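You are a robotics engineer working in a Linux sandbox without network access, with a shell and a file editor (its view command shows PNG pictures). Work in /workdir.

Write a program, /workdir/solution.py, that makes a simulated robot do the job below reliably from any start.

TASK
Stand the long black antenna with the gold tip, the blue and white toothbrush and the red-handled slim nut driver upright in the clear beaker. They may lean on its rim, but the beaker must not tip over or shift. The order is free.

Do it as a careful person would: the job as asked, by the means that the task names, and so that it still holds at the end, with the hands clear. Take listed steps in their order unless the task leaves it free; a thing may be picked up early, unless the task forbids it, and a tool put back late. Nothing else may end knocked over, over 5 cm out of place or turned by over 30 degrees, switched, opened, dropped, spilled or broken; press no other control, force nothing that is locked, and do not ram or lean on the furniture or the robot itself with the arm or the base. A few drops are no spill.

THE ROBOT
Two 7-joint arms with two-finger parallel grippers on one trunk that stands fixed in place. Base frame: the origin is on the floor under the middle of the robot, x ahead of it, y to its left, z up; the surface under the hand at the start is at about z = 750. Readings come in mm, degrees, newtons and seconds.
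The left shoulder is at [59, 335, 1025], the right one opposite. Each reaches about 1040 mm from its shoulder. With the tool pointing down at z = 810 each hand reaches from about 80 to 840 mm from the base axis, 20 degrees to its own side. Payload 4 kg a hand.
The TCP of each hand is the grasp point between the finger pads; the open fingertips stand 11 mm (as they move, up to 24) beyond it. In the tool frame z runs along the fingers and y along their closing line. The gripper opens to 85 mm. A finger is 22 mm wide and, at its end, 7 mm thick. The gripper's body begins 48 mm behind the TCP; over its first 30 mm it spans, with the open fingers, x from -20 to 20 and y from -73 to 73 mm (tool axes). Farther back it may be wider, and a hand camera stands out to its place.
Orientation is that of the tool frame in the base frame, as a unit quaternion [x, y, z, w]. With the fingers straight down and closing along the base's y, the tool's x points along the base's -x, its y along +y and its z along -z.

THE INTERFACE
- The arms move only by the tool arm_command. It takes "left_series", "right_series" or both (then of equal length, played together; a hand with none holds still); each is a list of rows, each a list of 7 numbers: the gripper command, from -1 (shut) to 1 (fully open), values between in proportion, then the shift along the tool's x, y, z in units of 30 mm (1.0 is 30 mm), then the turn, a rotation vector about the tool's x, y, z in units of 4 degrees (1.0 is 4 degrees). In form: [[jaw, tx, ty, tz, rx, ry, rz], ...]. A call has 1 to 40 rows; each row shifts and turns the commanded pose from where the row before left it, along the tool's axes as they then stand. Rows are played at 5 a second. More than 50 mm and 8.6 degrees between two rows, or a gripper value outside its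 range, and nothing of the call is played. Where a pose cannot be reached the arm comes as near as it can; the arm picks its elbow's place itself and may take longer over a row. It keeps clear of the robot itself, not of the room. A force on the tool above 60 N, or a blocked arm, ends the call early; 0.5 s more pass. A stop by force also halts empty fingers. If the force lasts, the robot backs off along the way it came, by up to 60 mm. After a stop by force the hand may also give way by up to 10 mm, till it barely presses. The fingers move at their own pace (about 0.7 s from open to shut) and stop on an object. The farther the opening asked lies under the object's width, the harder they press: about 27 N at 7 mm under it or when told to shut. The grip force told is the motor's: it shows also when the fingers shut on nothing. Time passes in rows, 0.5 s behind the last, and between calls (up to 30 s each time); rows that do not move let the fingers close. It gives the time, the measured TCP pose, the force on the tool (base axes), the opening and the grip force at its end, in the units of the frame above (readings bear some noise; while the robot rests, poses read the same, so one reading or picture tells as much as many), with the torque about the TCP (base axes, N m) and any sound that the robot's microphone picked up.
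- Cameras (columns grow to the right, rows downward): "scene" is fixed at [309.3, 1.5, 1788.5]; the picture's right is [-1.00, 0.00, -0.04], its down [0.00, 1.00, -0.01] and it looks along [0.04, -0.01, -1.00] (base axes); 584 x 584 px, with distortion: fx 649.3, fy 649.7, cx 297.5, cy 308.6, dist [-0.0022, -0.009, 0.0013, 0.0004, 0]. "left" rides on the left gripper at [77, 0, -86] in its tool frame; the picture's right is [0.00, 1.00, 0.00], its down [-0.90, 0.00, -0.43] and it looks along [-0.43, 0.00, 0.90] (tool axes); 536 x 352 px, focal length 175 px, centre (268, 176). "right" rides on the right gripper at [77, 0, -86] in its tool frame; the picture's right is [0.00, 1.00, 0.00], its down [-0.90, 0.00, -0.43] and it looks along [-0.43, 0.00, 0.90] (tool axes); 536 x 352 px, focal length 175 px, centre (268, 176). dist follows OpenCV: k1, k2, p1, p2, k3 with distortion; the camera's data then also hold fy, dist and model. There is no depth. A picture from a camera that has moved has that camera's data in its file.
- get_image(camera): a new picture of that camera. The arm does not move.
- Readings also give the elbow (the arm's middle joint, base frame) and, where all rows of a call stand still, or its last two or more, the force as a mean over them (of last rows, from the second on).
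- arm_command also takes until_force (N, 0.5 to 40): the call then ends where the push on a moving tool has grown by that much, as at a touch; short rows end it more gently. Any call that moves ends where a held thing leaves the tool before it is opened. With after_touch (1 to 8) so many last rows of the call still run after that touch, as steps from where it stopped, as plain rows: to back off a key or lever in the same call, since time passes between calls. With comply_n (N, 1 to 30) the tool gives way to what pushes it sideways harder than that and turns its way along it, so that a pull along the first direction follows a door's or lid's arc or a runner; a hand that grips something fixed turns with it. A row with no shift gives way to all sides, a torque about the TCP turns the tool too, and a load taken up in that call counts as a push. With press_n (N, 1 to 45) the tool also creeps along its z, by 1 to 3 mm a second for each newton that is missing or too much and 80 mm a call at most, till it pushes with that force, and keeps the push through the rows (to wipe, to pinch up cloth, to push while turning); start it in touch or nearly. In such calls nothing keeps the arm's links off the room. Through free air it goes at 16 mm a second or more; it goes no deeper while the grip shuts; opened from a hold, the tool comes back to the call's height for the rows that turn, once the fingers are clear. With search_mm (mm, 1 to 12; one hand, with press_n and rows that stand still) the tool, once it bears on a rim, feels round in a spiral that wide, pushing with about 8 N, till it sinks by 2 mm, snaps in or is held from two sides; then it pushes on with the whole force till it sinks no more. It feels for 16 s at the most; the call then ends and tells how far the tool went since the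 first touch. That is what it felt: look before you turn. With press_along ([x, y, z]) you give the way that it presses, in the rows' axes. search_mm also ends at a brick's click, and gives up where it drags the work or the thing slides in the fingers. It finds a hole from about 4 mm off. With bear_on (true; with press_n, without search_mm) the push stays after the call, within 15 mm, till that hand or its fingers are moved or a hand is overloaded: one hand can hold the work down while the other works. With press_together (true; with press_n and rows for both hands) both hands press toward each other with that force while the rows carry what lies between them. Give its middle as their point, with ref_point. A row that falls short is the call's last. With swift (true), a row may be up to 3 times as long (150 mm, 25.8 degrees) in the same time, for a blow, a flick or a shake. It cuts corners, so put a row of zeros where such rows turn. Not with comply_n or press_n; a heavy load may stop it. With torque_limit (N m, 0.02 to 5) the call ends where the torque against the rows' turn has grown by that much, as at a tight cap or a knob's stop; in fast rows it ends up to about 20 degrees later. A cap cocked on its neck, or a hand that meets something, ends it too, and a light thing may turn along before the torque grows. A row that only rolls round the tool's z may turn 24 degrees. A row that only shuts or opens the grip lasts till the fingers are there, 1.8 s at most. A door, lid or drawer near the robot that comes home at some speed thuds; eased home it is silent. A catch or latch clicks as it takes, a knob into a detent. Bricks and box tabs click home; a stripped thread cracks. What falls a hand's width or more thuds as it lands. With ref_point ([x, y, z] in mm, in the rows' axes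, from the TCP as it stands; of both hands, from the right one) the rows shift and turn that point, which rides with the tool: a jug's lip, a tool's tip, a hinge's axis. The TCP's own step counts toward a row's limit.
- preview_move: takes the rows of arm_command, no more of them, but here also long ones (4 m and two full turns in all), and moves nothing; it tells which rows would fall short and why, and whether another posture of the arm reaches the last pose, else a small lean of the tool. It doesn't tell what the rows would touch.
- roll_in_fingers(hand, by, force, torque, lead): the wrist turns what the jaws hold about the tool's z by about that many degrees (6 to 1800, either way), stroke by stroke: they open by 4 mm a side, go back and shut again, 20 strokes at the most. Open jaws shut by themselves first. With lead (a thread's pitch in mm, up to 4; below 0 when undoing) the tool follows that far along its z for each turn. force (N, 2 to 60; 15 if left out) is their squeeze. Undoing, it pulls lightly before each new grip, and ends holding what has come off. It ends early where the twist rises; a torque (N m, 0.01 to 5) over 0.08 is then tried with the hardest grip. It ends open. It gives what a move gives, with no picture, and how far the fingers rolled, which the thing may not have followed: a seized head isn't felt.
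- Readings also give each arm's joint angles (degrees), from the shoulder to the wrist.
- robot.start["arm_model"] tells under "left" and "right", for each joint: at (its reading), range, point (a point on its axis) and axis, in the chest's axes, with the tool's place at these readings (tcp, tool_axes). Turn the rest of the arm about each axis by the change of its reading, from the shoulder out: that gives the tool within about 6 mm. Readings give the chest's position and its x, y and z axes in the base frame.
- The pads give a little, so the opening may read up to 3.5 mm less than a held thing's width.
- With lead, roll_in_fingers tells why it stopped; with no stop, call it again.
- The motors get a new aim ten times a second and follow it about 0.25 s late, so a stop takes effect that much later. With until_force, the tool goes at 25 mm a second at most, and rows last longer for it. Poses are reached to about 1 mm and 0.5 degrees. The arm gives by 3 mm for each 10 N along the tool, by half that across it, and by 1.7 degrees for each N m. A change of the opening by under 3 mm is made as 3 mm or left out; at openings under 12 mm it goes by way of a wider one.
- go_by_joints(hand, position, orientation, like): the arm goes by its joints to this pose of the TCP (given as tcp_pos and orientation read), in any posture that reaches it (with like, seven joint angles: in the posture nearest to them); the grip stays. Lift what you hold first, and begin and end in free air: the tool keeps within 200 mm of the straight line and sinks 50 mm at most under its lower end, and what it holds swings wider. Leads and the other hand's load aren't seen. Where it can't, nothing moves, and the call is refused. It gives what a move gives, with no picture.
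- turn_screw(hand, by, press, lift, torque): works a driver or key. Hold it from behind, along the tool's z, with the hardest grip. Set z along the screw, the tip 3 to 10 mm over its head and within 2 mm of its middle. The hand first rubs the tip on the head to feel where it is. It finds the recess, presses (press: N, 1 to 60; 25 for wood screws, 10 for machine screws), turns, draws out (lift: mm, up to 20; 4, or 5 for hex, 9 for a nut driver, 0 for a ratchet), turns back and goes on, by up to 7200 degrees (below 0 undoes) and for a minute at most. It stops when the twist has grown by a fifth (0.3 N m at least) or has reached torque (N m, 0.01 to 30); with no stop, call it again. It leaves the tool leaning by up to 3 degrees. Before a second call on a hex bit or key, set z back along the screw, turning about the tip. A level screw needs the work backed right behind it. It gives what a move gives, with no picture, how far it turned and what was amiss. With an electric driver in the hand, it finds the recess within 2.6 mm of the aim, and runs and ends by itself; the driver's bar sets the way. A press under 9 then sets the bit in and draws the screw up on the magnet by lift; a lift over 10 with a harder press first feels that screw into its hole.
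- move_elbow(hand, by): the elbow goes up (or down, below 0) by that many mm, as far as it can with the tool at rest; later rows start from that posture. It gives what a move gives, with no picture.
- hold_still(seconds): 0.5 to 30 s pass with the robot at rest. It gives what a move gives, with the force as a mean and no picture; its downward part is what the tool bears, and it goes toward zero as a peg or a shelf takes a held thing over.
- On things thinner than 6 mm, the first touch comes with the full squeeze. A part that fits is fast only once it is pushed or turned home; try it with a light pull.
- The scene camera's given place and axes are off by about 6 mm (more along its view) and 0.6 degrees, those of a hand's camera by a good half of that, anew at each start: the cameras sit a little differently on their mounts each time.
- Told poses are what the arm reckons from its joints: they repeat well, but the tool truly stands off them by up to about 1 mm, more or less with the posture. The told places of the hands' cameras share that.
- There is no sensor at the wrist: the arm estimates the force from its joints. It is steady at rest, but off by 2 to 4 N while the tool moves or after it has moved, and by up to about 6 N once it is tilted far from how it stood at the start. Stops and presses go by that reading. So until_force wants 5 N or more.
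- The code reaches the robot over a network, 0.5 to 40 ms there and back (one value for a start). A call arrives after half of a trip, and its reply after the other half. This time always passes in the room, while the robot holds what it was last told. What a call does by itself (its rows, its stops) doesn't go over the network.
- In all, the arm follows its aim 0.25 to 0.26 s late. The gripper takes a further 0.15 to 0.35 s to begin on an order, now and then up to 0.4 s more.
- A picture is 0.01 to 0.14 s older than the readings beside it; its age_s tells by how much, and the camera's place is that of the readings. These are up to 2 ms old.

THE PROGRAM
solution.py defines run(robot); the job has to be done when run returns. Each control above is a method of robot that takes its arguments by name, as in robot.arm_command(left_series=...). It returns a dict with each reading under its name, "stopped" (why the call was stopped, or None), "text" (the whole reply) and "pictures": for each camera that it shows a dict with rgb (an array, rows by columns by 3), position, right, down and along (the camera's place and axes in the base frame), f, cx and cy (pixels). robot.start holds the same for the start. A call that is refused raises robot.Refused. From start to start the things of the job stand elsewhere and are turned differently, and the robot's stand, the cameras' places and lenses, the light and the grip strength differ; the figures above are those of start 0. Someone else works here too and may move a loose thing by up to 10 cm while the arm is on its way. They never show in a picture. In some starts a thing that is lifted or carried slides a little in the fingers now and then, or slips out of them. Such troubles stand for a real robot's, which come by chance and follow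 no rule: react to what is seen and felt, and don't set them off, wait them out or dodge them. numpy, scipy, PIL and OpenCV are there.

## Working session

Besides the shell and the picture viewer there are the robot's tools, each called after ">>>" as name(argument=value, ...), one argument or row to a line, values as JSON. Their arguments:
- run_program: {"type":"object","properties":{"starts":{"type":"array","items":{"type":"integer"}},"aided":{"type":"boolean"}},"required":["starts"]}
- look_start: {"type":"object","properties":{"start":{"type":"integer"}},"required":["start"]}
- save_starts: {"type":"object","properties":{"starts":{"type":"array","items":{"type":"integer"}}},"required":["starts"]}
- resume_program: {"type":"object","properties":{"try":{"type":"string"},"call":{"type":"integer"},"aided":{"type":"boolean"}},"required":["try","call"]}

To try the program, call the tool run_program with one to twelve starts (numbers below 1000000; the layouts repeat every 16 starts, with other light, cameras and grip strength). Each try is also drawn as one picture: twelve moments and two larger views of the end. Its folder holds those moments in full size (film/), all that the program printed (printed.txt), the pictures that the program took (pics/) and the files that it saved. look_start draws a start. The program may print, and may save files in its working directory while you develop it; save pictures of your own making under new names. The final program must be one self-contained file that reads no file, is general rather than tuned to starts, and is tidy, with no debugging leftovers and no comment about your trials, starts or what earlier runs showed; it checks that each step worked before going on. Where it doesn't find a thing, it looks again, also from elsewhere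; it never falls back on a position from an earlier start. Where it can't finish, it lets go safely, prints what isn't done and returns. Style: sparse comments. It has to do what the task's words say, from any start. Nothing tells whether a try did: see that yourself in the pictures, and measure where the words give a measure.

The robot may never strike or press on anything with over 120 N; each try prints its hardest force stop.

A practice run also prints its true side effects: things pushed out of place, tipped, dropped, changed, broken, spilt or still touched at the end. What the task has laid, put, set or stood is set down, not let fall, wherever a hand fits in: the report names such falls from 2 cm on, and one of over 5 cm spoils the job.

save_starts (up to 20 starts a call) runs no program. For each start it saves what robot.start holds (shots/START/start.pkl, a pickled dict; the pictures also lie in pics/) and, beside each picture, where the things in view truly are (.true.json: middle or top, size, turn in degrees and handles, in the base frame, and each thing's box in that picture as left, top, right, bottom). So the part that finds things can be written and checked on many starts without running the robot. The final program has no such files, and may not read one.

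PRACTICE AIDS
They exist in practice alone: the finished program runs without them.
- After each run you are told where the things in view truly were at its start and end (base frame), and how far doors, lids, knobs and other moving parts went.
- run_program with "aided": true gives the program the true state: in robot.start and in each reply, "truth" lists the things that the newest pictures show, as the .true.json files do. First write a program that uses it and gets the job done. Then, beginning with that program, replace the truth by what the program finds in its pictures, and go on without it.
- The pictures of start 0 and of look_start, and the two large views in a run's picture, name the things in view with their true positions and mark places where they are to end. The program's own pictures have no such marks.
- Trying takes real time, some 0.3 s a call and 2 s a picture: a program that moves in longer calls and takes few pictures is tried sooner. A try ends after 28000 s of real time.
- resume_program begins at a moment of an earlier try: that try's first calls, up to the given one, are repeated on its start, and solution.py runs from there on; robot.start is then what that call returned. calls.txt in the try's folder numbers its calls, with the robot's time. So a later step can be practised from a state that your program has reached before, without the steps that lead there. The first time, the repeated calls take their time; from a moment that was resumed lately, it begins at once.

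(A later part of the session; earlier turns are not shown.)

```bash
cd /workdir && cat dev/p3_vision.py
```

```text
# ---------------------------------------------------------------- seeing

BEAKER_SEEN, UPRIGHT_SEEN = 0.2, 0.2


class View:
    """One picture as maps of how red, blue, dark, pale and glassy each pixel is, with the robot masked out."""

    def __init__(self, picture, hidden, mount=np.eye(4)):
        self.picture = picture
        self.told = pose(np.array([picture[k] for k in ("right", "down", "along")]).T, picture["position"])
        self.pose = self.told @ mount
        self.f = picture["f"]
        rgb = cv2.GaussianBlur(picture["rgb"].astype(np.float32), (0, 0), 0.5)
        r, g, b = np.moveaxis(rgb, -1, 0)
        wood = (r > 1.15 * g) & (r < 1.8 * g) & (g > 1.45 * b) & (r > 90)
        if wood.sum() > 500:
            rgb = rgb * ((215, 150, 65) / np.median(rgb[wood], 0)).astype(np.float32)
        r, g, b = np.moveaxis(rgb, -1, 0)
        total, bright, tint = r + g + b + 30, rgb.max(-1), b / (r + 10)
        lit = np.clip((bright - 60) / 40, 0, 1)
        self.maps = np.clip(np.stack([np.minimum(r - 2 * g + b, 1.2 * (r - b)) / total / 0.45,
                                      ((b - r) / total + 0.12) / 0.3,
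                                      (185 - bright) / 115,
                                      (tint - 0.35) / 0.45 * lit,
                                      (tint - 0.22) / 0.5 * lit]), 0, 1)
        self.wood = (np.abs(g / (r + 1) - 0.7) < 0.13) & (tint < 0.6) & (bright > 95)
        self.foreign = np.clip(np.maximum(205 - r, b - 85) / 90, 0, 1)
        self.visible = ~self.covered(hidden)

    def for_upright(self):
        """Upright faces lie in shade and mirror the table, so there anything unlike the table counts too."""
        view = copy.copy(self)
        view.maps = self.maps.copy()
        view.maps[:GLASS] = 0.4 * self.maps[:GLASS] + 0.6 * self.foreign
        return view

    def without(self, spheres):
        view = copy.copy(self)
        view.visible = self.visible & ~self.covered(spheres)
        return view

    def trued(self, seen, true):
        """The view turned about its eye, so that what appeared at `seen` lies at `true`."""
        view, eye = copy.copy(self), self.pose[:3, 3]
        view.pose = pose(rot(np.cross(unit(seen - eye), unit(true - eye))) @ self.pose[:3, :3], eye)
        return view

    def covered(self, spheres):
        h, w = self.wood.shape
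        v, u = np.mgrid[1:h:3, 1:w:3]
        rays = unit(np.stack([(u - self.picture["cx"]) / self.f, (v - self.picture["cy"]) / self.f, 1 + 0 * u], -1))
        centres = place(inverse(self.pose), spheres[:, :3])
        far = norm(centres, axis=1) > spheres[:, 3] + 20
        hit = in_line(rays, centres[far], spheres[far, 3])
        return cv2.resize(hit.astype(np.uint8), (w, h), interpolation=cv2.INTER_NEAREST) > 0

    def pixels(self, local):
        depth = np.maximum(local[..., 2], 1.0)
        x, y = local[..., 0] / depth, local[..., 1] / depth
        if "dist" in self.picture:
            k1, k2, p1, p2, k3 = self.picture["dist"]
            r2 = np.minimum(x * x + y * y, 1.0)
            s = 1 + r2 * (k1 + r2 * (k2 + r2 * k3))
            x, y = x * s + 2 * p1 * x * y + p2 * (r2 + 2 * x * x), y * s + p1 * (r2 + 2 * y * y) + 2 * p2 * x * y
        return self.picture["cx"] - 0.5 + self.f * x, self.picture["cy"] - 0.5 + self.picture.get("fy", self.f) * y

    def sample(self, image, u, v):
        u, v = (np.clip(c, -9, 2000).astype(np.float32) for c in (u, v))
        shape = (-1, u.shape[-1])
        return cv2.remap(image, u.reshape(shape), v.reshape(shape), cv2.INTER_LINEAR).reshape(u.shape)

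    def sees(self, u, v):
        return self.sample(self.visible.astype(np.float32), u, v) > 0.99

    def on_plane(self, image, points):
        u, v = self.pixels(place(inverse(self.pose), points))
        return self.sample(image.astype(np.float32), u, v), self.sees(u, v)

    def contrast(self, edges, T, blur=1.0):
        """For poses T (n, 4, 4): each edge element's colour step from inside to outside, and whether it is in view."""
        T = inverse(self.pose) @ T
        centre, along = place(T, edges[:, :3]), edges[:, 3:6] @ tr(T[:, :3, :3])
        side, wide, tall, colour, _, depth = edges[:, 6:].T
        ray = unit(centre)
        across = unit(np.cross(along, ray))
        end = (side == 0)[:, None]
        normal = np.where(end, np.cross(ray, across), across * side[:, None])
        upness = np.minimum(dot(across, T[:, None, :3, 2]) ** 2, 1)
        radius = np.where(side == 0, wide, np.sqrt(wide ** 2 * (1 - upness) + tall ** 2 * upness))
        facing = -unit(ray - along * dot(ray, along)[..., None])
        edge = centre + normal * radius[..., None] + facing * (tall * (side == 0))[:, None]
        (u, v), (u1, v1) = self.pixels(edge), self.pixels(edge + normal)
        scale = np.maximum(np.hypot(u1 - u, v1 - v), 1e-3)
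        steps = np.maximum(blur * np.array([-2.2, -0.8, 0.8, 2.2])[:, None, None], -depth * scale)
        u, v = u + steps * (u1 - u) / scale, v + steps * (v1 - v) / scale
        seen = self.sees(u[1:3], v[1:3]).all(0) & (centre[..., 2] > 25)
        values = np.zeros(u.shape, np.float32)
        for c in np.unique(colour):
            values[..., colour == c] = self.sample(self.maps[int(c)], u[..., colour == c], v[..., colour == c])
        step = (values[0] + values[1] - values[2] - values[3]) / 2
        return np.where(colour == GLASS, np.clip(step * 4, -0.5, 1), step), seen


def quality(views, edges, T):
    """The mean colour step over the outline that is in view, and the largest share of it in one view."""
    total = weight = share = 0
    for view in views:
        step, seen = view.contrast(edges, T[None])
        w = seen[0] * edges[:, 10]
        total, weight, share = total + w @ step[0], weight + w.sum(), max(share, w.sum() / edges[:, 10].sum())
    return total / max(weight, 1e-6), share


def fit(views, edges, make, start, spread, pull=0.0, rounds=9, count=160):
    """Cross-entropy search for the parameters whose pose make(parameters) lays the outline on the pictures."""
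    rng = np.random.default_rng(0)
    start, spread = np.array(start, float), np.array(spread, float)
    shown = [view.contrast(edges, make(start[None]))[1] for view in views]
    best, cover = start, np.diag(spread ** 2)
    for k in range(rounds):
        tries = best + rng.standard_normal((count, len(start))) @ np.linalg.cholesky(cover).T
        tries[0] = best
        T = make(tries)
        score = -pull * (((tries - start) / spread) ** 2).sum(1)
        for view, was_seen in zip(views, shown):
            if was_seen.any():
                step, seen = view.contrast(edges, T, 1 + max(0.0, 1 - 0.35 * k))
                score = score + np.where(seen, step, 0.25) @ (was_seen[0] * edges[:, 10]) / edges[:, 10].sum()
        elite = tries[np.argsort(-score)[:count // 10]]
        offsets = elite - best
        best = elite[:count // 20].mean(0)
        cover = 0.15 * cover + 0.45 * np.cov(elite.T) + 0.4 * offsets.T @ offsets / len(elite)
    return make(best[None])[0]


def nudged(T, pivot):
    """Parameters (shift, turn about the pivot), both in T's own axes, to poses."""
    def make(p):
        R = rot(p[:, 3:6])
        return T @ pose(R, pivot - R @ pivot + p[:, :3])
    return make


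def fit_mount(views, tool):
    """How a hand's camera sits on its mount, from where the open fingertips appear in its pictures."""
    nominal = inverse(views[-1].told) @ tool
    middle = place(nominal, np.zeros((1, 3)))[0]
    bare = View(views[0].picture, NOTHING)
    bare.pose, bare.maps = np.eye(4), np.min([v.maps for v in views], 0)
    seen = nominal
    for spread in ([3, 3, 3, 0.001, 0.001, 0.006], [1, 1, 1, 0.001, 0.001, 0.006]):
        shift = nudged(np.eye(4), middle)
        seen = fit([bare], FINGERTIP_EDGES, lambda p, T=seen: shift(p) @ T, np.zeros(6), spread, 0.002, 12, 400)
    return nominal @ inverse(seen), quality([bare], FINGERTIP_EDGES, seen)[0]


def fit_lying(views, item, T, spread=3.0):
    x, y, _ = T[:3, 3] + T[:3, 0] * item.length / 2
    start = (x, y, np.arctan2(T[1, 0], T[0, 0]))
    return fit(views, item.edges, lambda p: item.lying(*p.T, T[2, 2] < 0), start, (spread, spread, spread / 70))


def beaker_pose(xy):
    xy = np.asarray(xy, float)[..., :2]
    return pose(np.eye(3), np.concatenate([xy, np.full(xy.shape[:-1] + (1,), TABLE)], -1))


def fit_beaker(views, T, spread=3.0):
    return fit(views, BEAKER.edges, beaker_pose, T[:2, 3], (spread, spread), rounds=8, count=100)


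def table_grid(cell, z, bounds=(130, 900, -700, 600)):
    x, y = np.meshgrid(np.arange(bounds[0], bounds[1], cell), np.arange(bounds[2], bounds[3], cell), indexing="ij")
    return np.stack([x, y, np.full(x.shape, TABLE + z)], -1)


def peaks(score, count, apart):
    score, found = score.copy(), []
    for _ in range(count):
        i, j = np.unravel_index(np.argmax(score), score.shape)
        found.append((i, j))
        score[max(0, i - apart):i + apart, max(0, j - apart):j + apart] = -np.inf
    return found


def search_lying(view, item, count=3):
    """Likely poses of a lying item in one picture as (rating, pose), from its outline swept over the table."""
    cell, half = 2.5, 46
    grid = table_grid(cell, item.rest)
    image, seen = view.on_plane(view.maps[item.colour], grid)
    ridge = np.where(seen, image - cv2.blur(image, (11, 11)), 0).astype(np.float32)
    edges = item.edges[(item.edges[:, 9] == item.colour) & (item.edges[:, 6] == 1)]
    s = np.arange(edges[0, 0] - 4, edges[-1, 0] + 4, 1.0)
    yaws, flips = combos(rad(np.arange(0, 360, 5)), [0, 1] if item.curved else [0])
    best, which = np.full(image.shape, -1.0), np.zeros(image.shape, int)
    for k, (yaw, flip) in enumerate(zip(yaws, flips)):
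        cells = np.round(place(item.lying(0, 0, yaw, flip), item.centre(s))[:, :2] / cell).astype(int) + half
        kernel = np.zeros((2 * half + 1, 2 * half + 1), np.float32)
        np.add.at(kernel, tuple(cells.T), 1 / len(s))
        score = cv2.filter2D(ridge, -1, kernel, borderType=cv2.BORDER_CONSTANT)
        which[score > best] = k
        best = np.maximum(best, score)
    found = []
    for i, j in peaks(best, count, 30):
        T = item.lying(*grid[i, j, :2], yaws[which[i, j]], flips[which[i, j]])
        found.append(max((rated([view], item.edges, fit_lying([view], item, guess, 4))
                          for guess in (T, reversed_guess(item, T))), key=lambda f: f[0]))
    return found


def reversed_guess(item, T):
    """The pose with the item's coloured part in the same place, end for end."""
    s = item.edges[item.edges[:, 9] == item.colour, 0]
    a, b = item.centre([s.min(), s.max()])
    axis = np.cross(UP, unit(b - a)) if item.curved else UP
    return nudged(T, (a + b) / 2)(np.r_[0, 0, 0, axis * np.pi][None])[0]


def rated(views, edges, T):
    step, share = quality(views, edges, T)
    return step * np.sqrt(share), T


def search_beaker(view, count=6):
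    cell = 2.0
    score = 0
    for z, rings in ((FLOOR_Z, ((10, 0.3), (23.5, 0.7), (30.5, -1))), (RIM_Z, ((32.7, 1), (28, -0.5), (37, -0.5)))):
        grid = table_grid(cell, z)
        image, seen = view.on_plane(view.maps[GLASS], grid)
        radius = cell * np.hypot(*np.mgrid[-22:23, -22:23])
        kernel = sum(w * (k := np.exp(-(radius - r) ** 2 / 3)) / k.sum() for r, w in rings)
        score = score + cv2.filter2D(np.where(seen, np.minimum(image, 0.6), 0.2).astype(np.float32), -1, kernel)
    return [rated([view], BEAKER.edges, fit_beaker([view], beaker_pose(grid[i, j]))) for i, j in peaks(score, count, 15)]


def search(view, thing):
    return search_beaker(view) if thing is BEAKER else search_lying(view, thing)


def refit(views, thing, T, spread=3.0):
    return fit_beaker(views, T, spread) if thing is BEAKER else fit_lying(views, thing, T, spread)


def leads(views, thing):
    """Where on the table the thing may be, best first, by how well all the views agree."""
    ranked = []
    for _, T in sorted((lead for view in views for lead in search(view, thing)), key=lambda lead: -lead[0]):
        T = refit(views, thing, T, 5)
        if all(norm(thing.middle(T) - thing.middle(seen)) > 25 for _, seen in ranked):
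            step, share = np.transpose([quality([v], thing.edges, refit([v], thing, T, 5)) for v in views])
            ranked.append((step @ share / (share.sum() + 0.4), T))
    return sorted(ranked, key=lambda lead: -lead[0])


def evenness(view, thing, T):
    """The colour step along the weakest part of the thing's main outline."""
    step, seen = view.contrast(thing.edges, T[None])
    main = seen[0] & (thing.edges[:, 10] >= 0.7)
    return np.quantile(step[0, main], 0.15) if main.sum() > 8 else 0.0


def presence(views, item, T, rating):
    """How sure it is that an item fitted behind the glass is there: by its outline, and its colour in the best view."""
    band = place(T, item.edges[item.edges[:, 9] == item.colour, :3])
    band = band[band[:, 2] > min(TABLE + 40, band[:, 2].mean())]
    return rating + max(np.quantile(np.prod(v.on_plane(v.maps[item.colour], band), 0), 0.6) for v in views) / 4


def scores(views, edges, T, blur):
    total = np.zeros(len(T))
    for view in views:
        for i in range(0, len(T), 1000):
            step, seen = view.contrast(edges, T[i:i + 1000], blur)
            total[i:i + 1000] += np.where(seen, step, 0.1) @ edges[:, 10]
    return total


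def fit_held(views, item, T, pivot, wide=False):
    """The pose of an item between the pads: it may have slid along them, or turned about their closing line."""
    spread = (3, 0.1, 1.5, 0.15 if item.curved else 0.01, 0.04, 0.002)
    make = nudged(T, pivot)
    guesses = [T]
    if wide:
        along, out, pitch = combos(np.arange(-70, 71, 7), np.arange(-12, 13, 4), rad(np.arange(-90, 91, 3)))
        tries = make(np.column_stack([along * np.cos(pitch), 0 * out, out - along * np.sin(pitch), 0 * out, pitch, 0 * out]))
        guesses += list(tries[np.argsort(-scores(views, item.edges, tries, 2.0))[:40:8]])
    found = []
    for guess in guesses:
        at = place(inverse(guess) @ T, pivot[None])[0]
        found.append(rated(views, item.edges, fit(views, item.edges, nudged(guess, at), np.zeros(6), spread, 0.004, 12, 240)))
    return max(found, key=lambda f: f[0])


def fit_standing(views, item, beaker, guess=None):
    """The pose of an item that stands in the beaker, near a guess or anywhere in it, as (rating, pose in the beaker)."""
    def make(p):
        return beaker @ standing_pose(item, p[:, :2], np.hypot(p[:, 2], p[:, 3]), np.arctan2(p[:, 3], p[:, 2]), p[:, 4])

    if guess is None:
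        x, y, way = combos(*[np.arange(-21, 22, 7.0)] * 2, rad(np.arange(0, 360, 6)))
        inside = np.hypot(x, y) < FLOOR_RADIUS - 3
        foot, way = np.column_stack([x, y])[inside], way[inside]
        lean = lean_to_rim(item, foot, way, 0 * way, 0)
        rolls = rad(np.arange(0, 360, 45)) if item.curved else [-np.pi / 2]
        tries = [np.column_stack([foot, heading(way)[:, :2] * (share * lean)[:, None], 0 * way + roll])
                 for roll in rolls for share in ([1] if item.curved else [1, 0.6, 0.1])]
        order = np.argsort(-np.concatenate([scores(views, item.edges, make(p), 2.0) for p in tries]))
        starts = np.vstack(tries)[order[:24:4]]
    else:
        axis = guess[:3, 0]
        lean, way = np.arccos(axis[2]), np.arctan2(axis[1], axis[0])
        foot = place(guess, item.spheres[:1, :3])[0, :2]
        side = standing_pose(item, foot, lean, way, 0.0)[:3, :3].T @ guess[:3, 1]
        starts = [np.r_[foot, heading(way)[:2] * lean, np.arctan2(side[2], side[1])]]
    spread = (3, 3, 0.04, 0.04, 0.3 if item.curved else 0.1)
    rating, T = max((rated(views, item.edges, fit(views, item.edges, make, p, spread, 0.001, 12, 240)) for p in starts),
                    key=lambda f: f[0])
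    return rating, inverse(beaker) @ T
```

```bash
cd /workdir && cat dev/p4_motion.py
```

```text
# ---------------------------------------------------------------- moving

class Trouble(Exception):
    pass


class Barred(Trouble):
    pass


class Body:
    """The two arms: readings, straight moves and free moves round obstacles."""

    CRUISE = TABLE + 80
    WEIGHT = np.array([1.5, 1.5, 1.2, 1.2, 0.8, 0.8, 0.5])
    MAST = np.array([(-50, 0, z, 60) for z in range(800, 1700, 60)], float)

    def __init__(self, robot):
        self.robot, self.reading = robot, robot.start
        self.arms = {h: Arm(robot.start, h) for h in HANDS}
        self.opening = {h: 85.0 for h in HANDS}
        self.load = {h: NOTHING for h in HANDS}
        self.rng = np.random.default_rng(1)

    def tool(self, hand):
        R = Rotation.from_quat(self.reading[hand + "_orientation"]).as_matrix()
        return pose(R, self.reading[hand + "_tcp_pos"])

    def joints(self, hand):
        return rad(self.reading[hand + "_joint angles"])

    def width(self, hand):
        return self.reading[hand + "_grip_width"]

    def hand_spheres(self, hand):
        return np.vstack([gripper_spheres(np.clip(self.width(hand), 0, 85)), self.load[hand]])

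    def spheres(self, hand, q=None):
        return np.vstack(self.arms[hand].spheres(self.joints(hand) if q is None else q, self.hand_spheres(hand)))

    def play(self, hand, poses, openings=None, **options):
        rows, last = [], self.tool(hand)
        if openings is None:
            openings = [self.opening[hand]] * len(poses)
        for T, opening in zip(poses, openings):
            step = inverse(last) @ T
            rows.append([float(v) for v in (opening / 42.5 - 1, *step[:3, 3] / 30,
                                            *np.degrees(rotvec(step[:3, :3])) / 4)])
            last = T
        self.reading = self.robot.arm_command(**{hand + "_series": rows}, **options)
        self.opening[hand] = openings[-1]
        return self.reading["stopped"]

    def line(self, hand, goal, step=20.0, swing=5.0, about=(0, 0, 0), **options):
        """Straight move of the tool's point `about`, eased at both ends; tells why it stopped early, if it did."""
        pivot = pose(np.eye(3), about)
        A, B = self.tool(hand) @ pivot, goal @ pivot
        angle = np.degrees(norm(rotvec(A[:3, :3].T @ B[:3, :3])))
        n = int(np.clip(np.ceil(1.3 * max(norm(B[:3, 3] - A[:3, 3]) / step, angle / swing)), 1, 38))
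        t = np.arange(1, n + 1) / n
        t = 0.5 * t + 0.5 * (3 - 2 * t) * t * t
        return self.play(hand, list(between(A, B, t) @ inverse(pivot)) + [goal], **options)

    def miss(self, hand, goal):
        error = inverse(self.tool(hand)) @ goal
        return norm(error[:3, 3]) + 100 * norm(rotvec(error[:3, :3]))

    def grip(self, hand, *openings):
        self.play(hand, [self.tool(hand)] * len(openings), openings)

    def room(self, hand, q, things, other, hand_spheres, floor=CRUISE):
        """Clearance in mm, beyond the safety margins, of postures q."""
        arm = self.arms[hand]
        links, tool = arm.spheres(q, hand_spheres)
        both = np.concatenate([links, tool], -2)
        x, y, z, r = np.moveaxis(both, -1, 0)
        low = np.concatenate([np.full(links.shape[-2], max(floor, TABLE + 35)), np.full(len(hand_spheres), floor)])
        bounds = np.minimum.reduce([z - r - low - np.clip(-y - 600, 0, 150), x - r + 200, 1050 - x, 900 - np.abs(y)])
        column = np.array([(*arm.point[0, :2], z, 55) for z in range(780, 1060, 50)])
        own = norm(tool[..., None, :3] - links[..., None, :5, :3], axis=-1) - tool[..., None, 3] - 58
        return np.minimum.reduce([bounds.min(-1), gaps(both, np.vstack([other, self.MAST])) - 30, gaps(both, things),
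                                  gaps(both[..., 10:, :], column) - 25, own.min((-1, -2)) - 25])

    def other(self, hand, q=None):
        name = OTHER[hand]
        column = [(*self.arms[name].point[0, :2], z, 55) for z in range(780, 1060, 50)]
        return np.vstack([self.spheres(name, q), column])

    def choose(self, hand, paths, cost, things, shape, other, extra=None, since=None, stay=False):
        """The cheapest of the paths (n, m, 4, 4) as (cost, index, joints along it), or None.

        A path is entered from free air in any posture, or with `stay` in the posture `since`."""
        if not len(paths):
            return None
        arm = self.arms[hand]
        since = self.joints(hand) if since is None else since
        if stay:
            Q = np.broadcast_to(since, (len(paths), 7))
            Q = np.stack([Q, arm.refine(Q, paths[:, -1], 6)[0]], 1)[:, None]
        else:
            Q = np.stack([arm.postures(paths[:, k]) for k in (0, -1)], 2)
        total = arm.strain(Q).max(-1) + cost[:, None] + 0.12 * norm(Q[:, :, 0] - since, axis=-1)
        total += np.maximum(0, np.abs(Q[:, :, 1] - Q[:, :, 0]).max(-1) - 0.6) * 4
        order = np.argsort(total, axis=None)[:1200]
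        order = order[np.isfinite(total.flat[order])]
        best = None
        for chunk in np.array_split(order, len(order) // 60 + 1):
            if not len(chunk) or (best and best[0] <= total.flat[chunk[0]]):
                break
            i, j = np.unravel_index(chunk, total.shape)
            q, track, score = Q[i, j, 0], [], total[i, j]
            for k in range(paths.shape[1]):
                q, error = arm.refine(q, paths[i, k])
                airborne = k == 0 and not stay
                room = self.room(hand, q, things if airborne else things[:0], other, shape, self.CRUISE * airborne)
                score = np.where((error < 0.2) & (room > 2) & (arm.margin(q) > rad(4)), score, np.inf)
                track.append(q)
            if extra:
                score = score + extra(i, q)
            k = np.argmin(score)
            if np.isfinite(score[k]) and (not best or score[k] < best[0]):
                best = score[k], i[k], np.array(track)[:, k]
        return best

    def waypoints(self, hand, goal, spread, risk):
        """Random postures about the direct way to the goal; with a load, drawn toward the line between its ends."""
        arm, start = self.arms[hand], self.joints(hand)
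        t = np.clip(self.rng.uniform(-0.15, 1.15, (500, 1)), 0, 1)
        nodes = start + t * (goal - start) + self.rng.normal(0, spread, (500, 7)) * self.rng.uniform(0.3, 1, (500, 1))
        if risk:
            a, b = arm.fk(start)[:3, 3], arm.fk(goal)[:3, 3]
            tips = a + t * (b - a) + self.rng.normal(20 * UP, np.array([500, 500, 150]) * spread, (500, 3))
            nodes = arm.refine(nodes, pose(arm.fk(nodes)[:, :3, :3], tips))[0]
        return nodes[arm.margin(nodes) > rad(5)]

    def escapes(self, hand, q):
        arm = self.arms[hand]
        back, up = (v[1:, None] for v in combos([0, 50, 110], [0, 50, 110]))
        T = arm.fk(q)
        nodes = arm.refine(np.tile(q, (len(up), 1)), shifted(T, up * UP - back * T[:3, 2]))[0]
        return nodes[arm.margin(nodes) > rad(3)]

    def leg_costs(self, hand, nodes, risk):
        i, j = np.triu_indices(len(nodes), 1)
        tools = self.arms[hand].fk(np.linspace(nodes[i], nodes[j], 6 if risk else 2, axis=1))
        way = norm(np.diff(tools[..., :3, 3], axis=1), axis=-1).sum(1)
        cost = np.zeros((len(nodes), len(nodes)))
        cost[i, j] = norm((nodes[i] - nodes[j]) * self.WEIGHT, axis=1) + way / 300 + 0.1
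        if risk:
            cost[i, j] *= 1 + risk(tools) @ (0.1, 0.2, 0.2, 0.2, 0.2, 0.1)
        return cost + cost.T

    def route(self, hand, goal, things, risk=None, refused=()):
        """Joint waypoints to the goal: direct where the hand is empty and the way free, else by a random roadmap."""
        start, other, shape = self.joints(hand), self.other(hand), self.hand_spheres(hand)
        ends = np.minimum(self.room(hand, np.array([start, goal]), things, other, shape), 12)

        def free(a, b):
            q = np.linspace(a, b, int(norm((b - a) * self.WEIGHT) / 0.03) + 3)
            near = np.stack([norm((q - end) * self.WEIGHT, axis=1) for end in (start, goal)], 1)
            need = np.minimum(12, (ends - 1 + 60 * near).min(1))
            return all(norm(q - bad, axis=1).min() > radius for bad, radius in refused) and all(
                (self.room(hand, q[k::4], things, other, shape) >= need[k::4]).all() for k in (2, 0, 1, 3) if k < len(q))

        if not risk and free(start, goal):
            return [goal]
        for spread in (0.2, 0.45, 0.8, 0.3, 0.6):
            nodes = self.waypoints(hand, goal, spread, risk)
            nodes = nodes[self.room(hand, nodes, things, other, shape) > 20][:150]
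            nodes = np.vstack([start, goal, self.escapes(hand, start), self.escapes(hand, goal), nodes])
            cost, checked = self.leg_costs(hand, nodes, risk), set()
            for _ in range(250):
                length, before = dijkstra(cost, indices=0, return_predecessors=True)
                if not np.isfinite(length[1]):
                    break
                path = [1]
                while path[0] != 0:
                    path.insert(0, before[path[0]])
                for a, b in zip(path, path[1:]):
                    if (a, b) not in checked and not free(nodes[a], nodes[b]):
                        cost[a, b] = cost[b, a] = 0
                        cost[[a, b]] *= 1.01
                        break
                    checked.add((a, b))
                else:
                    return list(nodes[path[1:]])
        raise Barred(f"no free way for the {hand} arm")

    def follow(self, hand, route, check):
        """Goes along the waypoints in short legs; gives the middle and reach of a leg that was refused, if any."""
        for waypoint in route:
            start = self.joints(hand)
            legs = int(np.ceil(np.abs((waypoint - start) * [1.3, 1.3, 1.3, 1.3, 1, 1, 0.6]).max() / rad(40) + 1e-6))
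            for q in np.linspace(start, waypoint, legs + 1)[1:]:
                T = self.arms[hand].fk(q)
                try:
                    self.reading = self.robot.go_by_joints(
                        hand=hand, position=T[:3, 3].tolist(), like=np.degrees(q).tolist(),
                        orientation=Rotation.from_matrix(T[:3, :3]).as_quat().tolist())
                except self.robot.Refused:
                    return (q + self.joints(hand)) / 2, 0.35 * norm(q - self.joints(hand))
                check()
                if self.reading["stopped"] or self.miss(hand, T) > 15:
                    raise Trouble(f"the {hand} arm stopped on its way: {self.reading['stopped']}")
        return None

    def travel(self, hand, goal, things, risk, check):
        refused = []
        while leg := self.follow(hand, self.route(hand, goal, things, risk, refused), check):
            refused.append(leg)
            if len(refused) > 3:
                raise Trouble(f"the {hand} arm refuses the way")
```

```bash
cd /workdir && cat dev/p5_plan.py
```

```text
# ---------------------------------------------------------------- planning

LIFT = 95.0
SPREAD = 24.0
RELEASE = 14.0
RETREAT = 75.0
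HOVER = 3.0
CAMERA = np.array([77.0, 0, -86])
# The toothbrush's foot slides on the glass, so the other two stand close together behind it.
FORMATION = {DRIVER: rad(130), ANTENNA: rad(-145), BRUSH: 0.0}


def beaker_spheres(beaker):
    ring = heading(rad(np.arange(0, 360, 18)))
    walls = [(*(r * d + z * UP), size) for r, z, size in ((30, 66, 5.5), (23, 50, 12), (19, 16, 13)) for d in ring]
    return place_spheres(beaker, np.array(walls + [(0, 0, 36, 32)]))


def grown(spheres, by):
    return spheres + (0, 0, 0, by)


def short_of(gap, wanted, scale):
    return (np.maximum(0, wanted - gap) / scale) ** 2


def standing_pose(item, foot, lean, way, roll):
    """In the beaker's frame: foot on the floor, leaning toward the heading `way`; at roll 0 the bend points that way."""
    u = heading(way)
    axis = u * np.sin(lean)[..., None] + UP * np.cos(lean)[..., None]
    R = frame(axis, u)[..., [2, 0, 1]] @ turn(EX, roll)
    s = item.spheres[0, 0]
    height = FLOOR_Z + s * (np.cos(lean) + np.sin(lean))
    return pose(R, np.concatenate([foot, height[..., None]], -1) - axis * s)


def wall_gap(item, T):
    s = np.arange(4, 104, 3.0)
    centre, (wide, tall) = place(T, item.centre(s)), item.radii(s).T
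    k = dot(unit(centre * (1, 1, 0)), T[..., None, :3, 1]) ** 2
    gap = np.interp(centre[..., 2], (FLOOR_Z, RIM_Z), (FLOOR_RADIUS, RIM_INNER)) - norm(centre[..., :2], axis=-1)
    above = centre[..., 2] - RIM_Z
    gap = np.where(above > 0, np.hypot(np.maximum(gap, 0), above), gap)
    return (gap - np.sqrt(wide ** 2 * k + tall ** 2 * (1 - k))).min(-1)


def lean_to_rim(item, foot, way, roll, gap):
    lean = np.full(np.shape(way), rad(24))
    for step in rad(24) / 2 ** np.arange(1, 8):
        lean = lean + np.where(wall_gap(item, standing_pose(item, foot, lean, way, roll)) > gap, step, -step)
    return lean


def item_track(item, foot, way, roll, entry):
    """The item's poses in the beaker's frame: above the rim, on the way down, and leaning just short of the rim."""
    lean = np.full(len(way), item.lean) if item.flat_foot else lean_to_rim(item, foot, way, roll, 1.8)
    inside = standing_pose(item, foot, lean * entry, way, roll)
    down = [shifted(inside, inside[..., :3, 0] * d) for d in (88, 66, 46, 26, 6)]
    return np.stack(down + [shifted(standing_pose(item, foot, lean, way, roll), HOVER * UP)], 1), lean


def track_cost(item, track, lean, inside):
    wall = wall_gap(item, track[:, 1:5]).min(1)
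    beside = gaps(place_spheres(track, item.spheres), inside).min(1)
    cost = short_of(wall, 5.5, 2.5) + short_of(beside, 4, 3) + ((lean - item.lean) / rad(4.5)) ** 2
    return np.where((wall > 2.5) & (beside > -3), cost, np.inf)


def free_slots(item, inside, ways):
    """For each heading, the best foot place and entry slant among the things that are in the beaker already."""
    way, out, aside, entry = combos(ways, np.arange(-12, 19, 2.0), [-16, -8, 0, 8, 16], [0.15, 0.5, 0.85])
    keep = np.hypot(out, aside) < FLOOR_RADIUS - item.radii(5).min() - 2.5
    way, out, aside, entry = way[keep], out[keep], aside[keep], entry[keep]
    foot = (heading(way) * out[:, None] + heading(way + np.pi / 2) * aside[:, None])[:, :2]
    track, lean = item_track(item, foot, way, np.full(len(way), 0 if item.curved else np.pi / 2), entry)
    own = (aside / 9) ** 2 + item.flat_foot * ((out - 14) / 2) ** 2
    cost = track_cost(item, track, lean, inside) + own
    best = np.argmin(cost.reshape(len(ways), -1), 1) + np.arange(len(ways)) * (len(way) // len(ways))
    best = best[np.isfinite(cost[best])]
    return foot[best], way[best], entry[best], own[best]


def grasp_pose(item, T, s, tilt, side):
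    """Fingertips on the table astride the item, the tool tilted toward the item's foot."""
    toward = -(T[:3, :3] @ item.tangent(s))
    R = frame(toward * np.sin(tilt) - UP * np.cos(tilt), side * toward)
    tip = fingertip(8.0)
    p = place(T, item.centre([s]))[0] - R @ (0, 0, tip - item.rest)
    return pose(R, (p[0], p[1], TABLE + tip * np.cos(tilt) + 11 * abs(np.sin(tilt))))


def camera_poses(target, elevations, distances):
    """Tool poses that show the target clear of the fingers, with each one's elevation and distance."""
    azimuth, elevation, distance, roll = combos(rad(np.arange(0, 360, 15)), rad(elevations), distances,
                                                rad(np.arange(0, 360, 30)))
    view = -heading(azimuth) * np.cos(elevation)[:, None] - UP * np.sin(elevation)[:, None]
    R = frame(view, heading(azimuth)) @ turn(UP, roll)
    sight = unit((-0.12, 0, 1))
    R = R @ frame(sight, EX).T
    return pose(R, target - apply(R, CAMERA + distance[:, None] * sight)), elevation, distance


Plan = namedtuple("Plan", "cost hand settings joints track")


class World:
    """What is known of the table, and the plans that follow from it."""

    def __init__(self, body):
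        self.body = body
        self.beaker, self.lying, self.standing, self.tried = None, {}, {}, []
        self.bearings, self.lost, self.unsure = {}, set(), False
        self.cells = table_grid(10, 0, (220, 1100, -950, 950))
        self.bare = np.zeros(self.cells.shape[:2], bool)
        self.parked = {hand: self.side_posture(hand) for hand in HANDS}

    def note_bare(self, view):
        wood, seen = view.on_plane(view.wood, self.cells)
        self.bare |= seen & (wood > 0.5)

    def bareness(self, points, cells=1):
        """The share of bare table in a square of so many cells under each point."""
        share = cv2.blur(self.bare.astype(np.float32), (cells, cells), borderType=cv2.BORDER_CONSTANT)
        index = np.round((points[..., :2] - self.cells[0, 0, :2]) / 10).astype(int)
        i, j = np.moveaxis(np.clip(index, 0, np.array(share.shape) - 1), -1, 0)
        return share[i, j] * ((i == index[..., 0]) & (j == index[..., 1]))

    def drop_risk(self, load):
        """A load is carried low, over bare table within reach, and not over the beaker: the cost of tool poses."""
        def risk(tools):
            points = place(tools, load[[0, len(load) // 2, -1], :3])
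            middle, beside = points[..., 1, :], norm(points[..., :2] - self.beaker[:2, 3], axis=-1).min(-1)
            return (short_of(beside, 190, 55) + 4 * (1 - self.bareness(points, 13).mean(-1))
                    + short_of(TABLE - middle[..., 2], -170, 100) + short_of(-norm(middle[..., :2], axis=-1), -650, 100))
        return risk if len(load) else None

    def clutter(self):
        """Spheres over every part of the table that has not been seen bare, apart from the job's own things."""
        taken = cv2.morphologyEx((~self.bare).astype(np.uint8), cv2.MORPH_OPEN, np.ones((2, 2), np.uint8))
        cells = self.cells[1::3, 1::3][cv2.dilate(taken, np.ones((2, 2), np.uint8))[1::3, 1::3] > 0]
        own = np.vstack([self.obstacles(), self.flat_things()]) * (1, 1, 0, 1) + (0, 0, TABLE, 0)
        cells = np.column_stack([cells + 42 * UP, np.full(len(cells), 28.0)])
        return cells[gaps(cells[:, None] - (0, 0, 42, 28), own) > 18]

    def upright_things(self, but=None):
        return np.vstack([NOTHING] + [place_spheres(self.beaker @ T, item.spheres)
                                      for item, T in self.standing.items() if item is not but])

    def flat_things(self, but=None):
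        return np.vstack([NOTHING] + [place_spheres(T, item.spheres)
                                      for item, T in self.lying.items() if item is not but])

    def obstacles(self):
        return NOTHING if self.beaker is None else np.vstack([beaker_spheres(self.beaker), self.upright_things()])

    def keep_out(self, margin):
        """The beaker and its contents; while an item's place is in doubt, all the room that it could take there."""
        halo = place_spheres(self.beaker, np.array([(0, 0, 135, 88.0)])) if self.unsure or self.lost else NOTHING
        return grown(np.vstack([self.obstacles(), halo]), margin)

    def side_posture(self, hand):
        """A posture with the hand raised at the arm's own side."""
        arm = self.body.arms[hand]
        poses = pose(frame(-UP, heading(rad(np.arange(0, 360, 30)))), (290, arm.side * 610, TABLE + 300))
        options = arm.postures(poses).reshape(-1, 7)
        return options[np.argmin(arm.strain(options) + 0.1 * np.abs(options[:, [4, 6]]).sum(1))]

    def beside_parked(self, hand):
        return self.body.other(hand, self.parked[OTHER[hand]])

    def clutter_cost(self, hand, shape, clutter):
        def cost(_, q):
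            spheres = np.concatenate(self.body.arms[hand].spheres(q, shape[8:]), -2)
            return np.minimum(short_of(gaps(spheres, clutter), 12, 15), 6)
        return cost

    def grasps(self, item, holds=None, tilts=None):
        """Ways to take the lying item, best first."""
        T, found = self.lying[item], []
        solid, flat, clutter = self.obstacles(), self.flat_things(item), self.clutter()
        for settings in zip(*combos(holds or item.holds, rad(tilts or item.tilts), [1, -1])):
            G, shape = grasp_pose(item, T, *settings), gripper_spheres(item.width(settings[0]) + SPREAD)
            path = shifted(G, np.linspace(LIFT, 0, 6)[:, None] * UP)
            gap = min(gaps(place_spheres(path, shape), solid).min(), gaps(place_spheres(G, shape), flat) + 2)
            if gap < 2:
                continue
            cost = short_of(gap, 14, 6) + abs(settings[0] - item.best_hold) / 40 + abs(settings[1]) / rad(20)
            cost += 2 * (1 - self.bareness(place(G, shape[:4, :3] + (0, 0, 5))).mean())
            for hand in HANDS:
                choice = self.body.choose(hand, path[None, [0, 3, 5]], np.array([cost]), NOTHING, shape,
                                          self.beside_parked(hand), self.clutter_cost(hand, shape, clutter),
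                                          self.parked[hand])
                if choice:
                    repeats = self.tried.count((item, hand, settings))
                    found.append(Plan(choice[0] + 0.7 * repeats, hand, settings, choice[2][0], None))
        return sorted(found, key=lambda plan: plan.cost)

    def slots(self, item, turns=rad(np.arange(0, 360, 15))):
        bearing = self.bearings.get(item, 0.0)
        inside = place_spheres(inverse(self.beaker), self.upright_things())
        foot, way, entry, cost = free_slots(item, inside, bearing + turns)
        return foot, way, entry, cost + (item in self.bearings) * np.minimum((wrap(way - bearing) / rad(20)) ** 2, 4)

    def arrange(self):
        """Settles which way each item is to lean, by playing the rest of the job through for each choice."""
        grasps = {item: list({(plan.hand, plan.settings[2]): plan for plan in self.grasps(item)[::-1]}.values())
                  for item in ITEMS if item in self.lying}
        least = np.inf
        for way, side in zip(*combos(rad(np.arange(0, 360, 20)), (1, -1))):
            trial = copy.copy(self)
            trial.lying, trial.standing = dict(self.lying), dict(self.standing)
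            trial.bearings = {item: way + side * offset for item, offset in FORMATION.items()}
            leans = {item: item.middle(T) for item, T in self.standing.items()}
            total = sum((wrap(np.arctan2(y, x) - trial.bearings[item]) / rad(20)) ** 2 for item, (x, y, _) in leans.items())
            for item in grasps:
                plan = total < least and trial.plan(item, trial.slots(item, np.zeros(1)), grasps[item])
                total += plan.cost if plan else 25
                if plan:
                    trial.standing[item] = inverse(self.beaker) @ shifted(plan.track[-1], -HOVER * UP)
                    del trial.lying[item]
            if total < least:
                least, self.bearings = total, trial.bearings

    def insertion(self, item, hand, hold, slots, since, other, near=None):
        """The best way into the beaker for an item that sits in the hand at `hold`: (cost, item track, joints)."""
        k, roll = combos(np.arange(len(slots[0])), rad(np.arange(0, 360, 15)))
        if not len(k):
            return None
        foot, way, entry, cost = (a[k] for a in slots)
        track, lean = item_track(item, foot, way, roll, entry)
        upright = self.upright_things()
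        cost = cost + track_cost(item, track, lean, place_spheres(inverse(self.beaker), upright))
        cost += 1.2 * (1 - np.cos(roll)) if item.curved else item.flatness * np.cos(roll) ** 2
        track = self.beaker @ track
        for other_item, T in self.lying.items():
            if other_item is not item:
                shape = place_spheres(grasp_pose(other_item, T, other_item.best_hold, 0, 1), gripper_spheres(35))
                cost += 0.5 * np.minimum(short_of(gaps(place_spheres(track[:, -1], item.spheres), shape), 35, 15), 6)
        tools = track @ inverse(hold)
        width = item.width(item.best_hold)
        shut, open_ = gripper_spheres(width), gripper_spheres(width + RELEASE)
        away = tools[:, -1:] @ pose(np.eye(3), -UP * np.linspace(0, RETREAT, 4)[:, None])
        solid = self.obstacles()
        gap = np.minimum(gaps(place_spheres(tools, shut), solid).min(1), gaps(place_spheres(away, open_), solid).min(1))
        low = (place_spheres(away, open_) @ (0, 0, 1, -1)).min((1, 2)) - TABLE
        cost += short_of(gap, 20, 7) + short_of(low, 50, 25)
        wait = shifted(tools[:, 0], -90 * unit(tools[:, 0, :3, 2] * (1, 1, 0)) + 15 * UP)
        keep = np.isfinite(cost) & (gap > 5) & (low > 18)
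        if near is not None:
            keep &= norm(rotvec(tr(near[:3, :3]) @ tools[:, 0, :3, :3]), axis=-1) < rad(30)
            wait = np.broadcast_to(near, wait.shape)
        paths = np.stack([wait, tools[:, 0], tools[:, 4], away[:, -1], tools[:, 5]], 1)[keep]
        shape = np.vstack([shut, place_spheres(hold, item.spheres[::2])])
        choice = self.body.choose(hand, paths, cost[keep], solid, shape, other,
                                  self.clutter_cost(hand, shut, self.clutter()), since, near is not None)
        return choice and (choice[0], track[keep][choice[1]], choice[2])

    def plan(self, item, slots, grasps):
        """The best of the grasps for which there is also a way into the beaker."""
        T, best = self.lying[item], None
        for grasp in sorted(grasps, key=lambda plan: plan.cost):
            if best and grasp.cost + 0.5 > best.cost:
                break
            hold = inverse(grasp_pose(item, T, *grasp.settings)) @ T
            way = self.insertion(item, grasp.hand, hold, slots, grasp.joints, self.beside_parked(grasp.hand))
            if way and (not best or grasp.cost + way[0] < best.cost):
                best = grasp._replace(cost=grasp.cost + way[0], track=way[1])
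        return best

    def drag(self, item):
        """For an item that cannot be taken as it lies: a grasp anywhere along it and a shift to a better place."""
        T, slots, solid, options = self.lying[item], self.slots(item), self.obstacles(), []
        grasps = self.grasps(item, range(12, int(item.length) - 10, 22), (0, 25, -25, 45, -45))
        things = np.vstack([solid, self.flat_things(item), self.clutter() - (0, 0, 38, 14)])
        trial = copy.copy(self)
        for way, distance in zip(*combos(rad(np.arange(0, 360, 45)), (50, 100))):
            steps = heading(way) * np.linspace(0, distance, 6)[:, None]
            swept = place_spheres(shifted(T, steps), item.spheres)
            gap = gaps(swept, things)
            if gap.min() < min(gap[0], 8) - 0.5 or swept[-1, :, 0].min() < 200:
                continue
            trial.lying = {**self.lying, item: shifted(T, steps[-1])}
            after = trial.plan(item, slots, trial.grasps(item)[:3])
            cost = (after.cost if after else 30) + norm(swept[-1, :, :2].mean(0) - (430, 0)) / 200
            for grasp in grasps:
                path = shifted(grasp_pose(item, T, *grasp.settings), np.vstack([steps, steps[-1] + LIFT * UP]))
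                shape, other = gripper_spheres(item.width(grasp.settings[0]) + SPREAD), self.beside_parked(grasp.hand)
                if gaps(place_spheres(path, shape), things).min() > 2 and self.body.choose(
                        grasp.hand, path[None], np.zeros(1), solid, shape, other, since=grasp.joints, stay=True):
                    options.append((cost + grasp.cost, grasp, steps[-1]))
                    break
        return min(options, key=lambda option: option[0])[1:] if options else (None, None)

    def lookout(self, hand, target, elevations, distances, other, extra=None):
        """Joints that point the hand's camera at the target, or None."""
        poses, elevation, distance = camera_poses(target, elevations, distances)
        cost = np.abs(np.degrees(elevation) - elevations[0]) / 25 + np.abs(distance - distances[0]) / 60
        cost = cost + extra(poses) if extra else cost
        shape, solid = gripper_spheres(85), self.keep_out(25)
        spheres = place_spheres(poses, shape)
        keep = (gaps(spheres, other) > 40) & (gaps(spheres, solid) > 5)
        keep &= (spheres @ (0, 0, 1, -1)).min(1) > Body.CRUISE + 5
        choice = self.body.choose(hand, poses[keep, None], cost[keep], solid, shape, grown(other, 10))
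        return choice and choice[2][0]

    def sight_cost(self, tools, points, hidden):
        """For tool poses: how much of the points their camera would miss, or see against anything but bare table."""
        eyes = place(tools, CAMERA[None])
        rays = unit(points - eyes)
        x, y, z = np.moveaxis(rays @ tools[:, :3, :3], -1, 0)
        missed = (x > 0.28 * z) | (x < -0.65 * z) | (np.abs(y) > 1.1 * z) | in_line(rays, hidden[:, :3] - eyes, hidden[:, 3])
        behind = eyes + rays * (TABLE - eyes[..., 2:]) / np.minimum(rays[..., 2:], -0.01)
        return 7 * missed.mean(1) + 2.5 * (1 - self.bareness(behind).mean(1))
```

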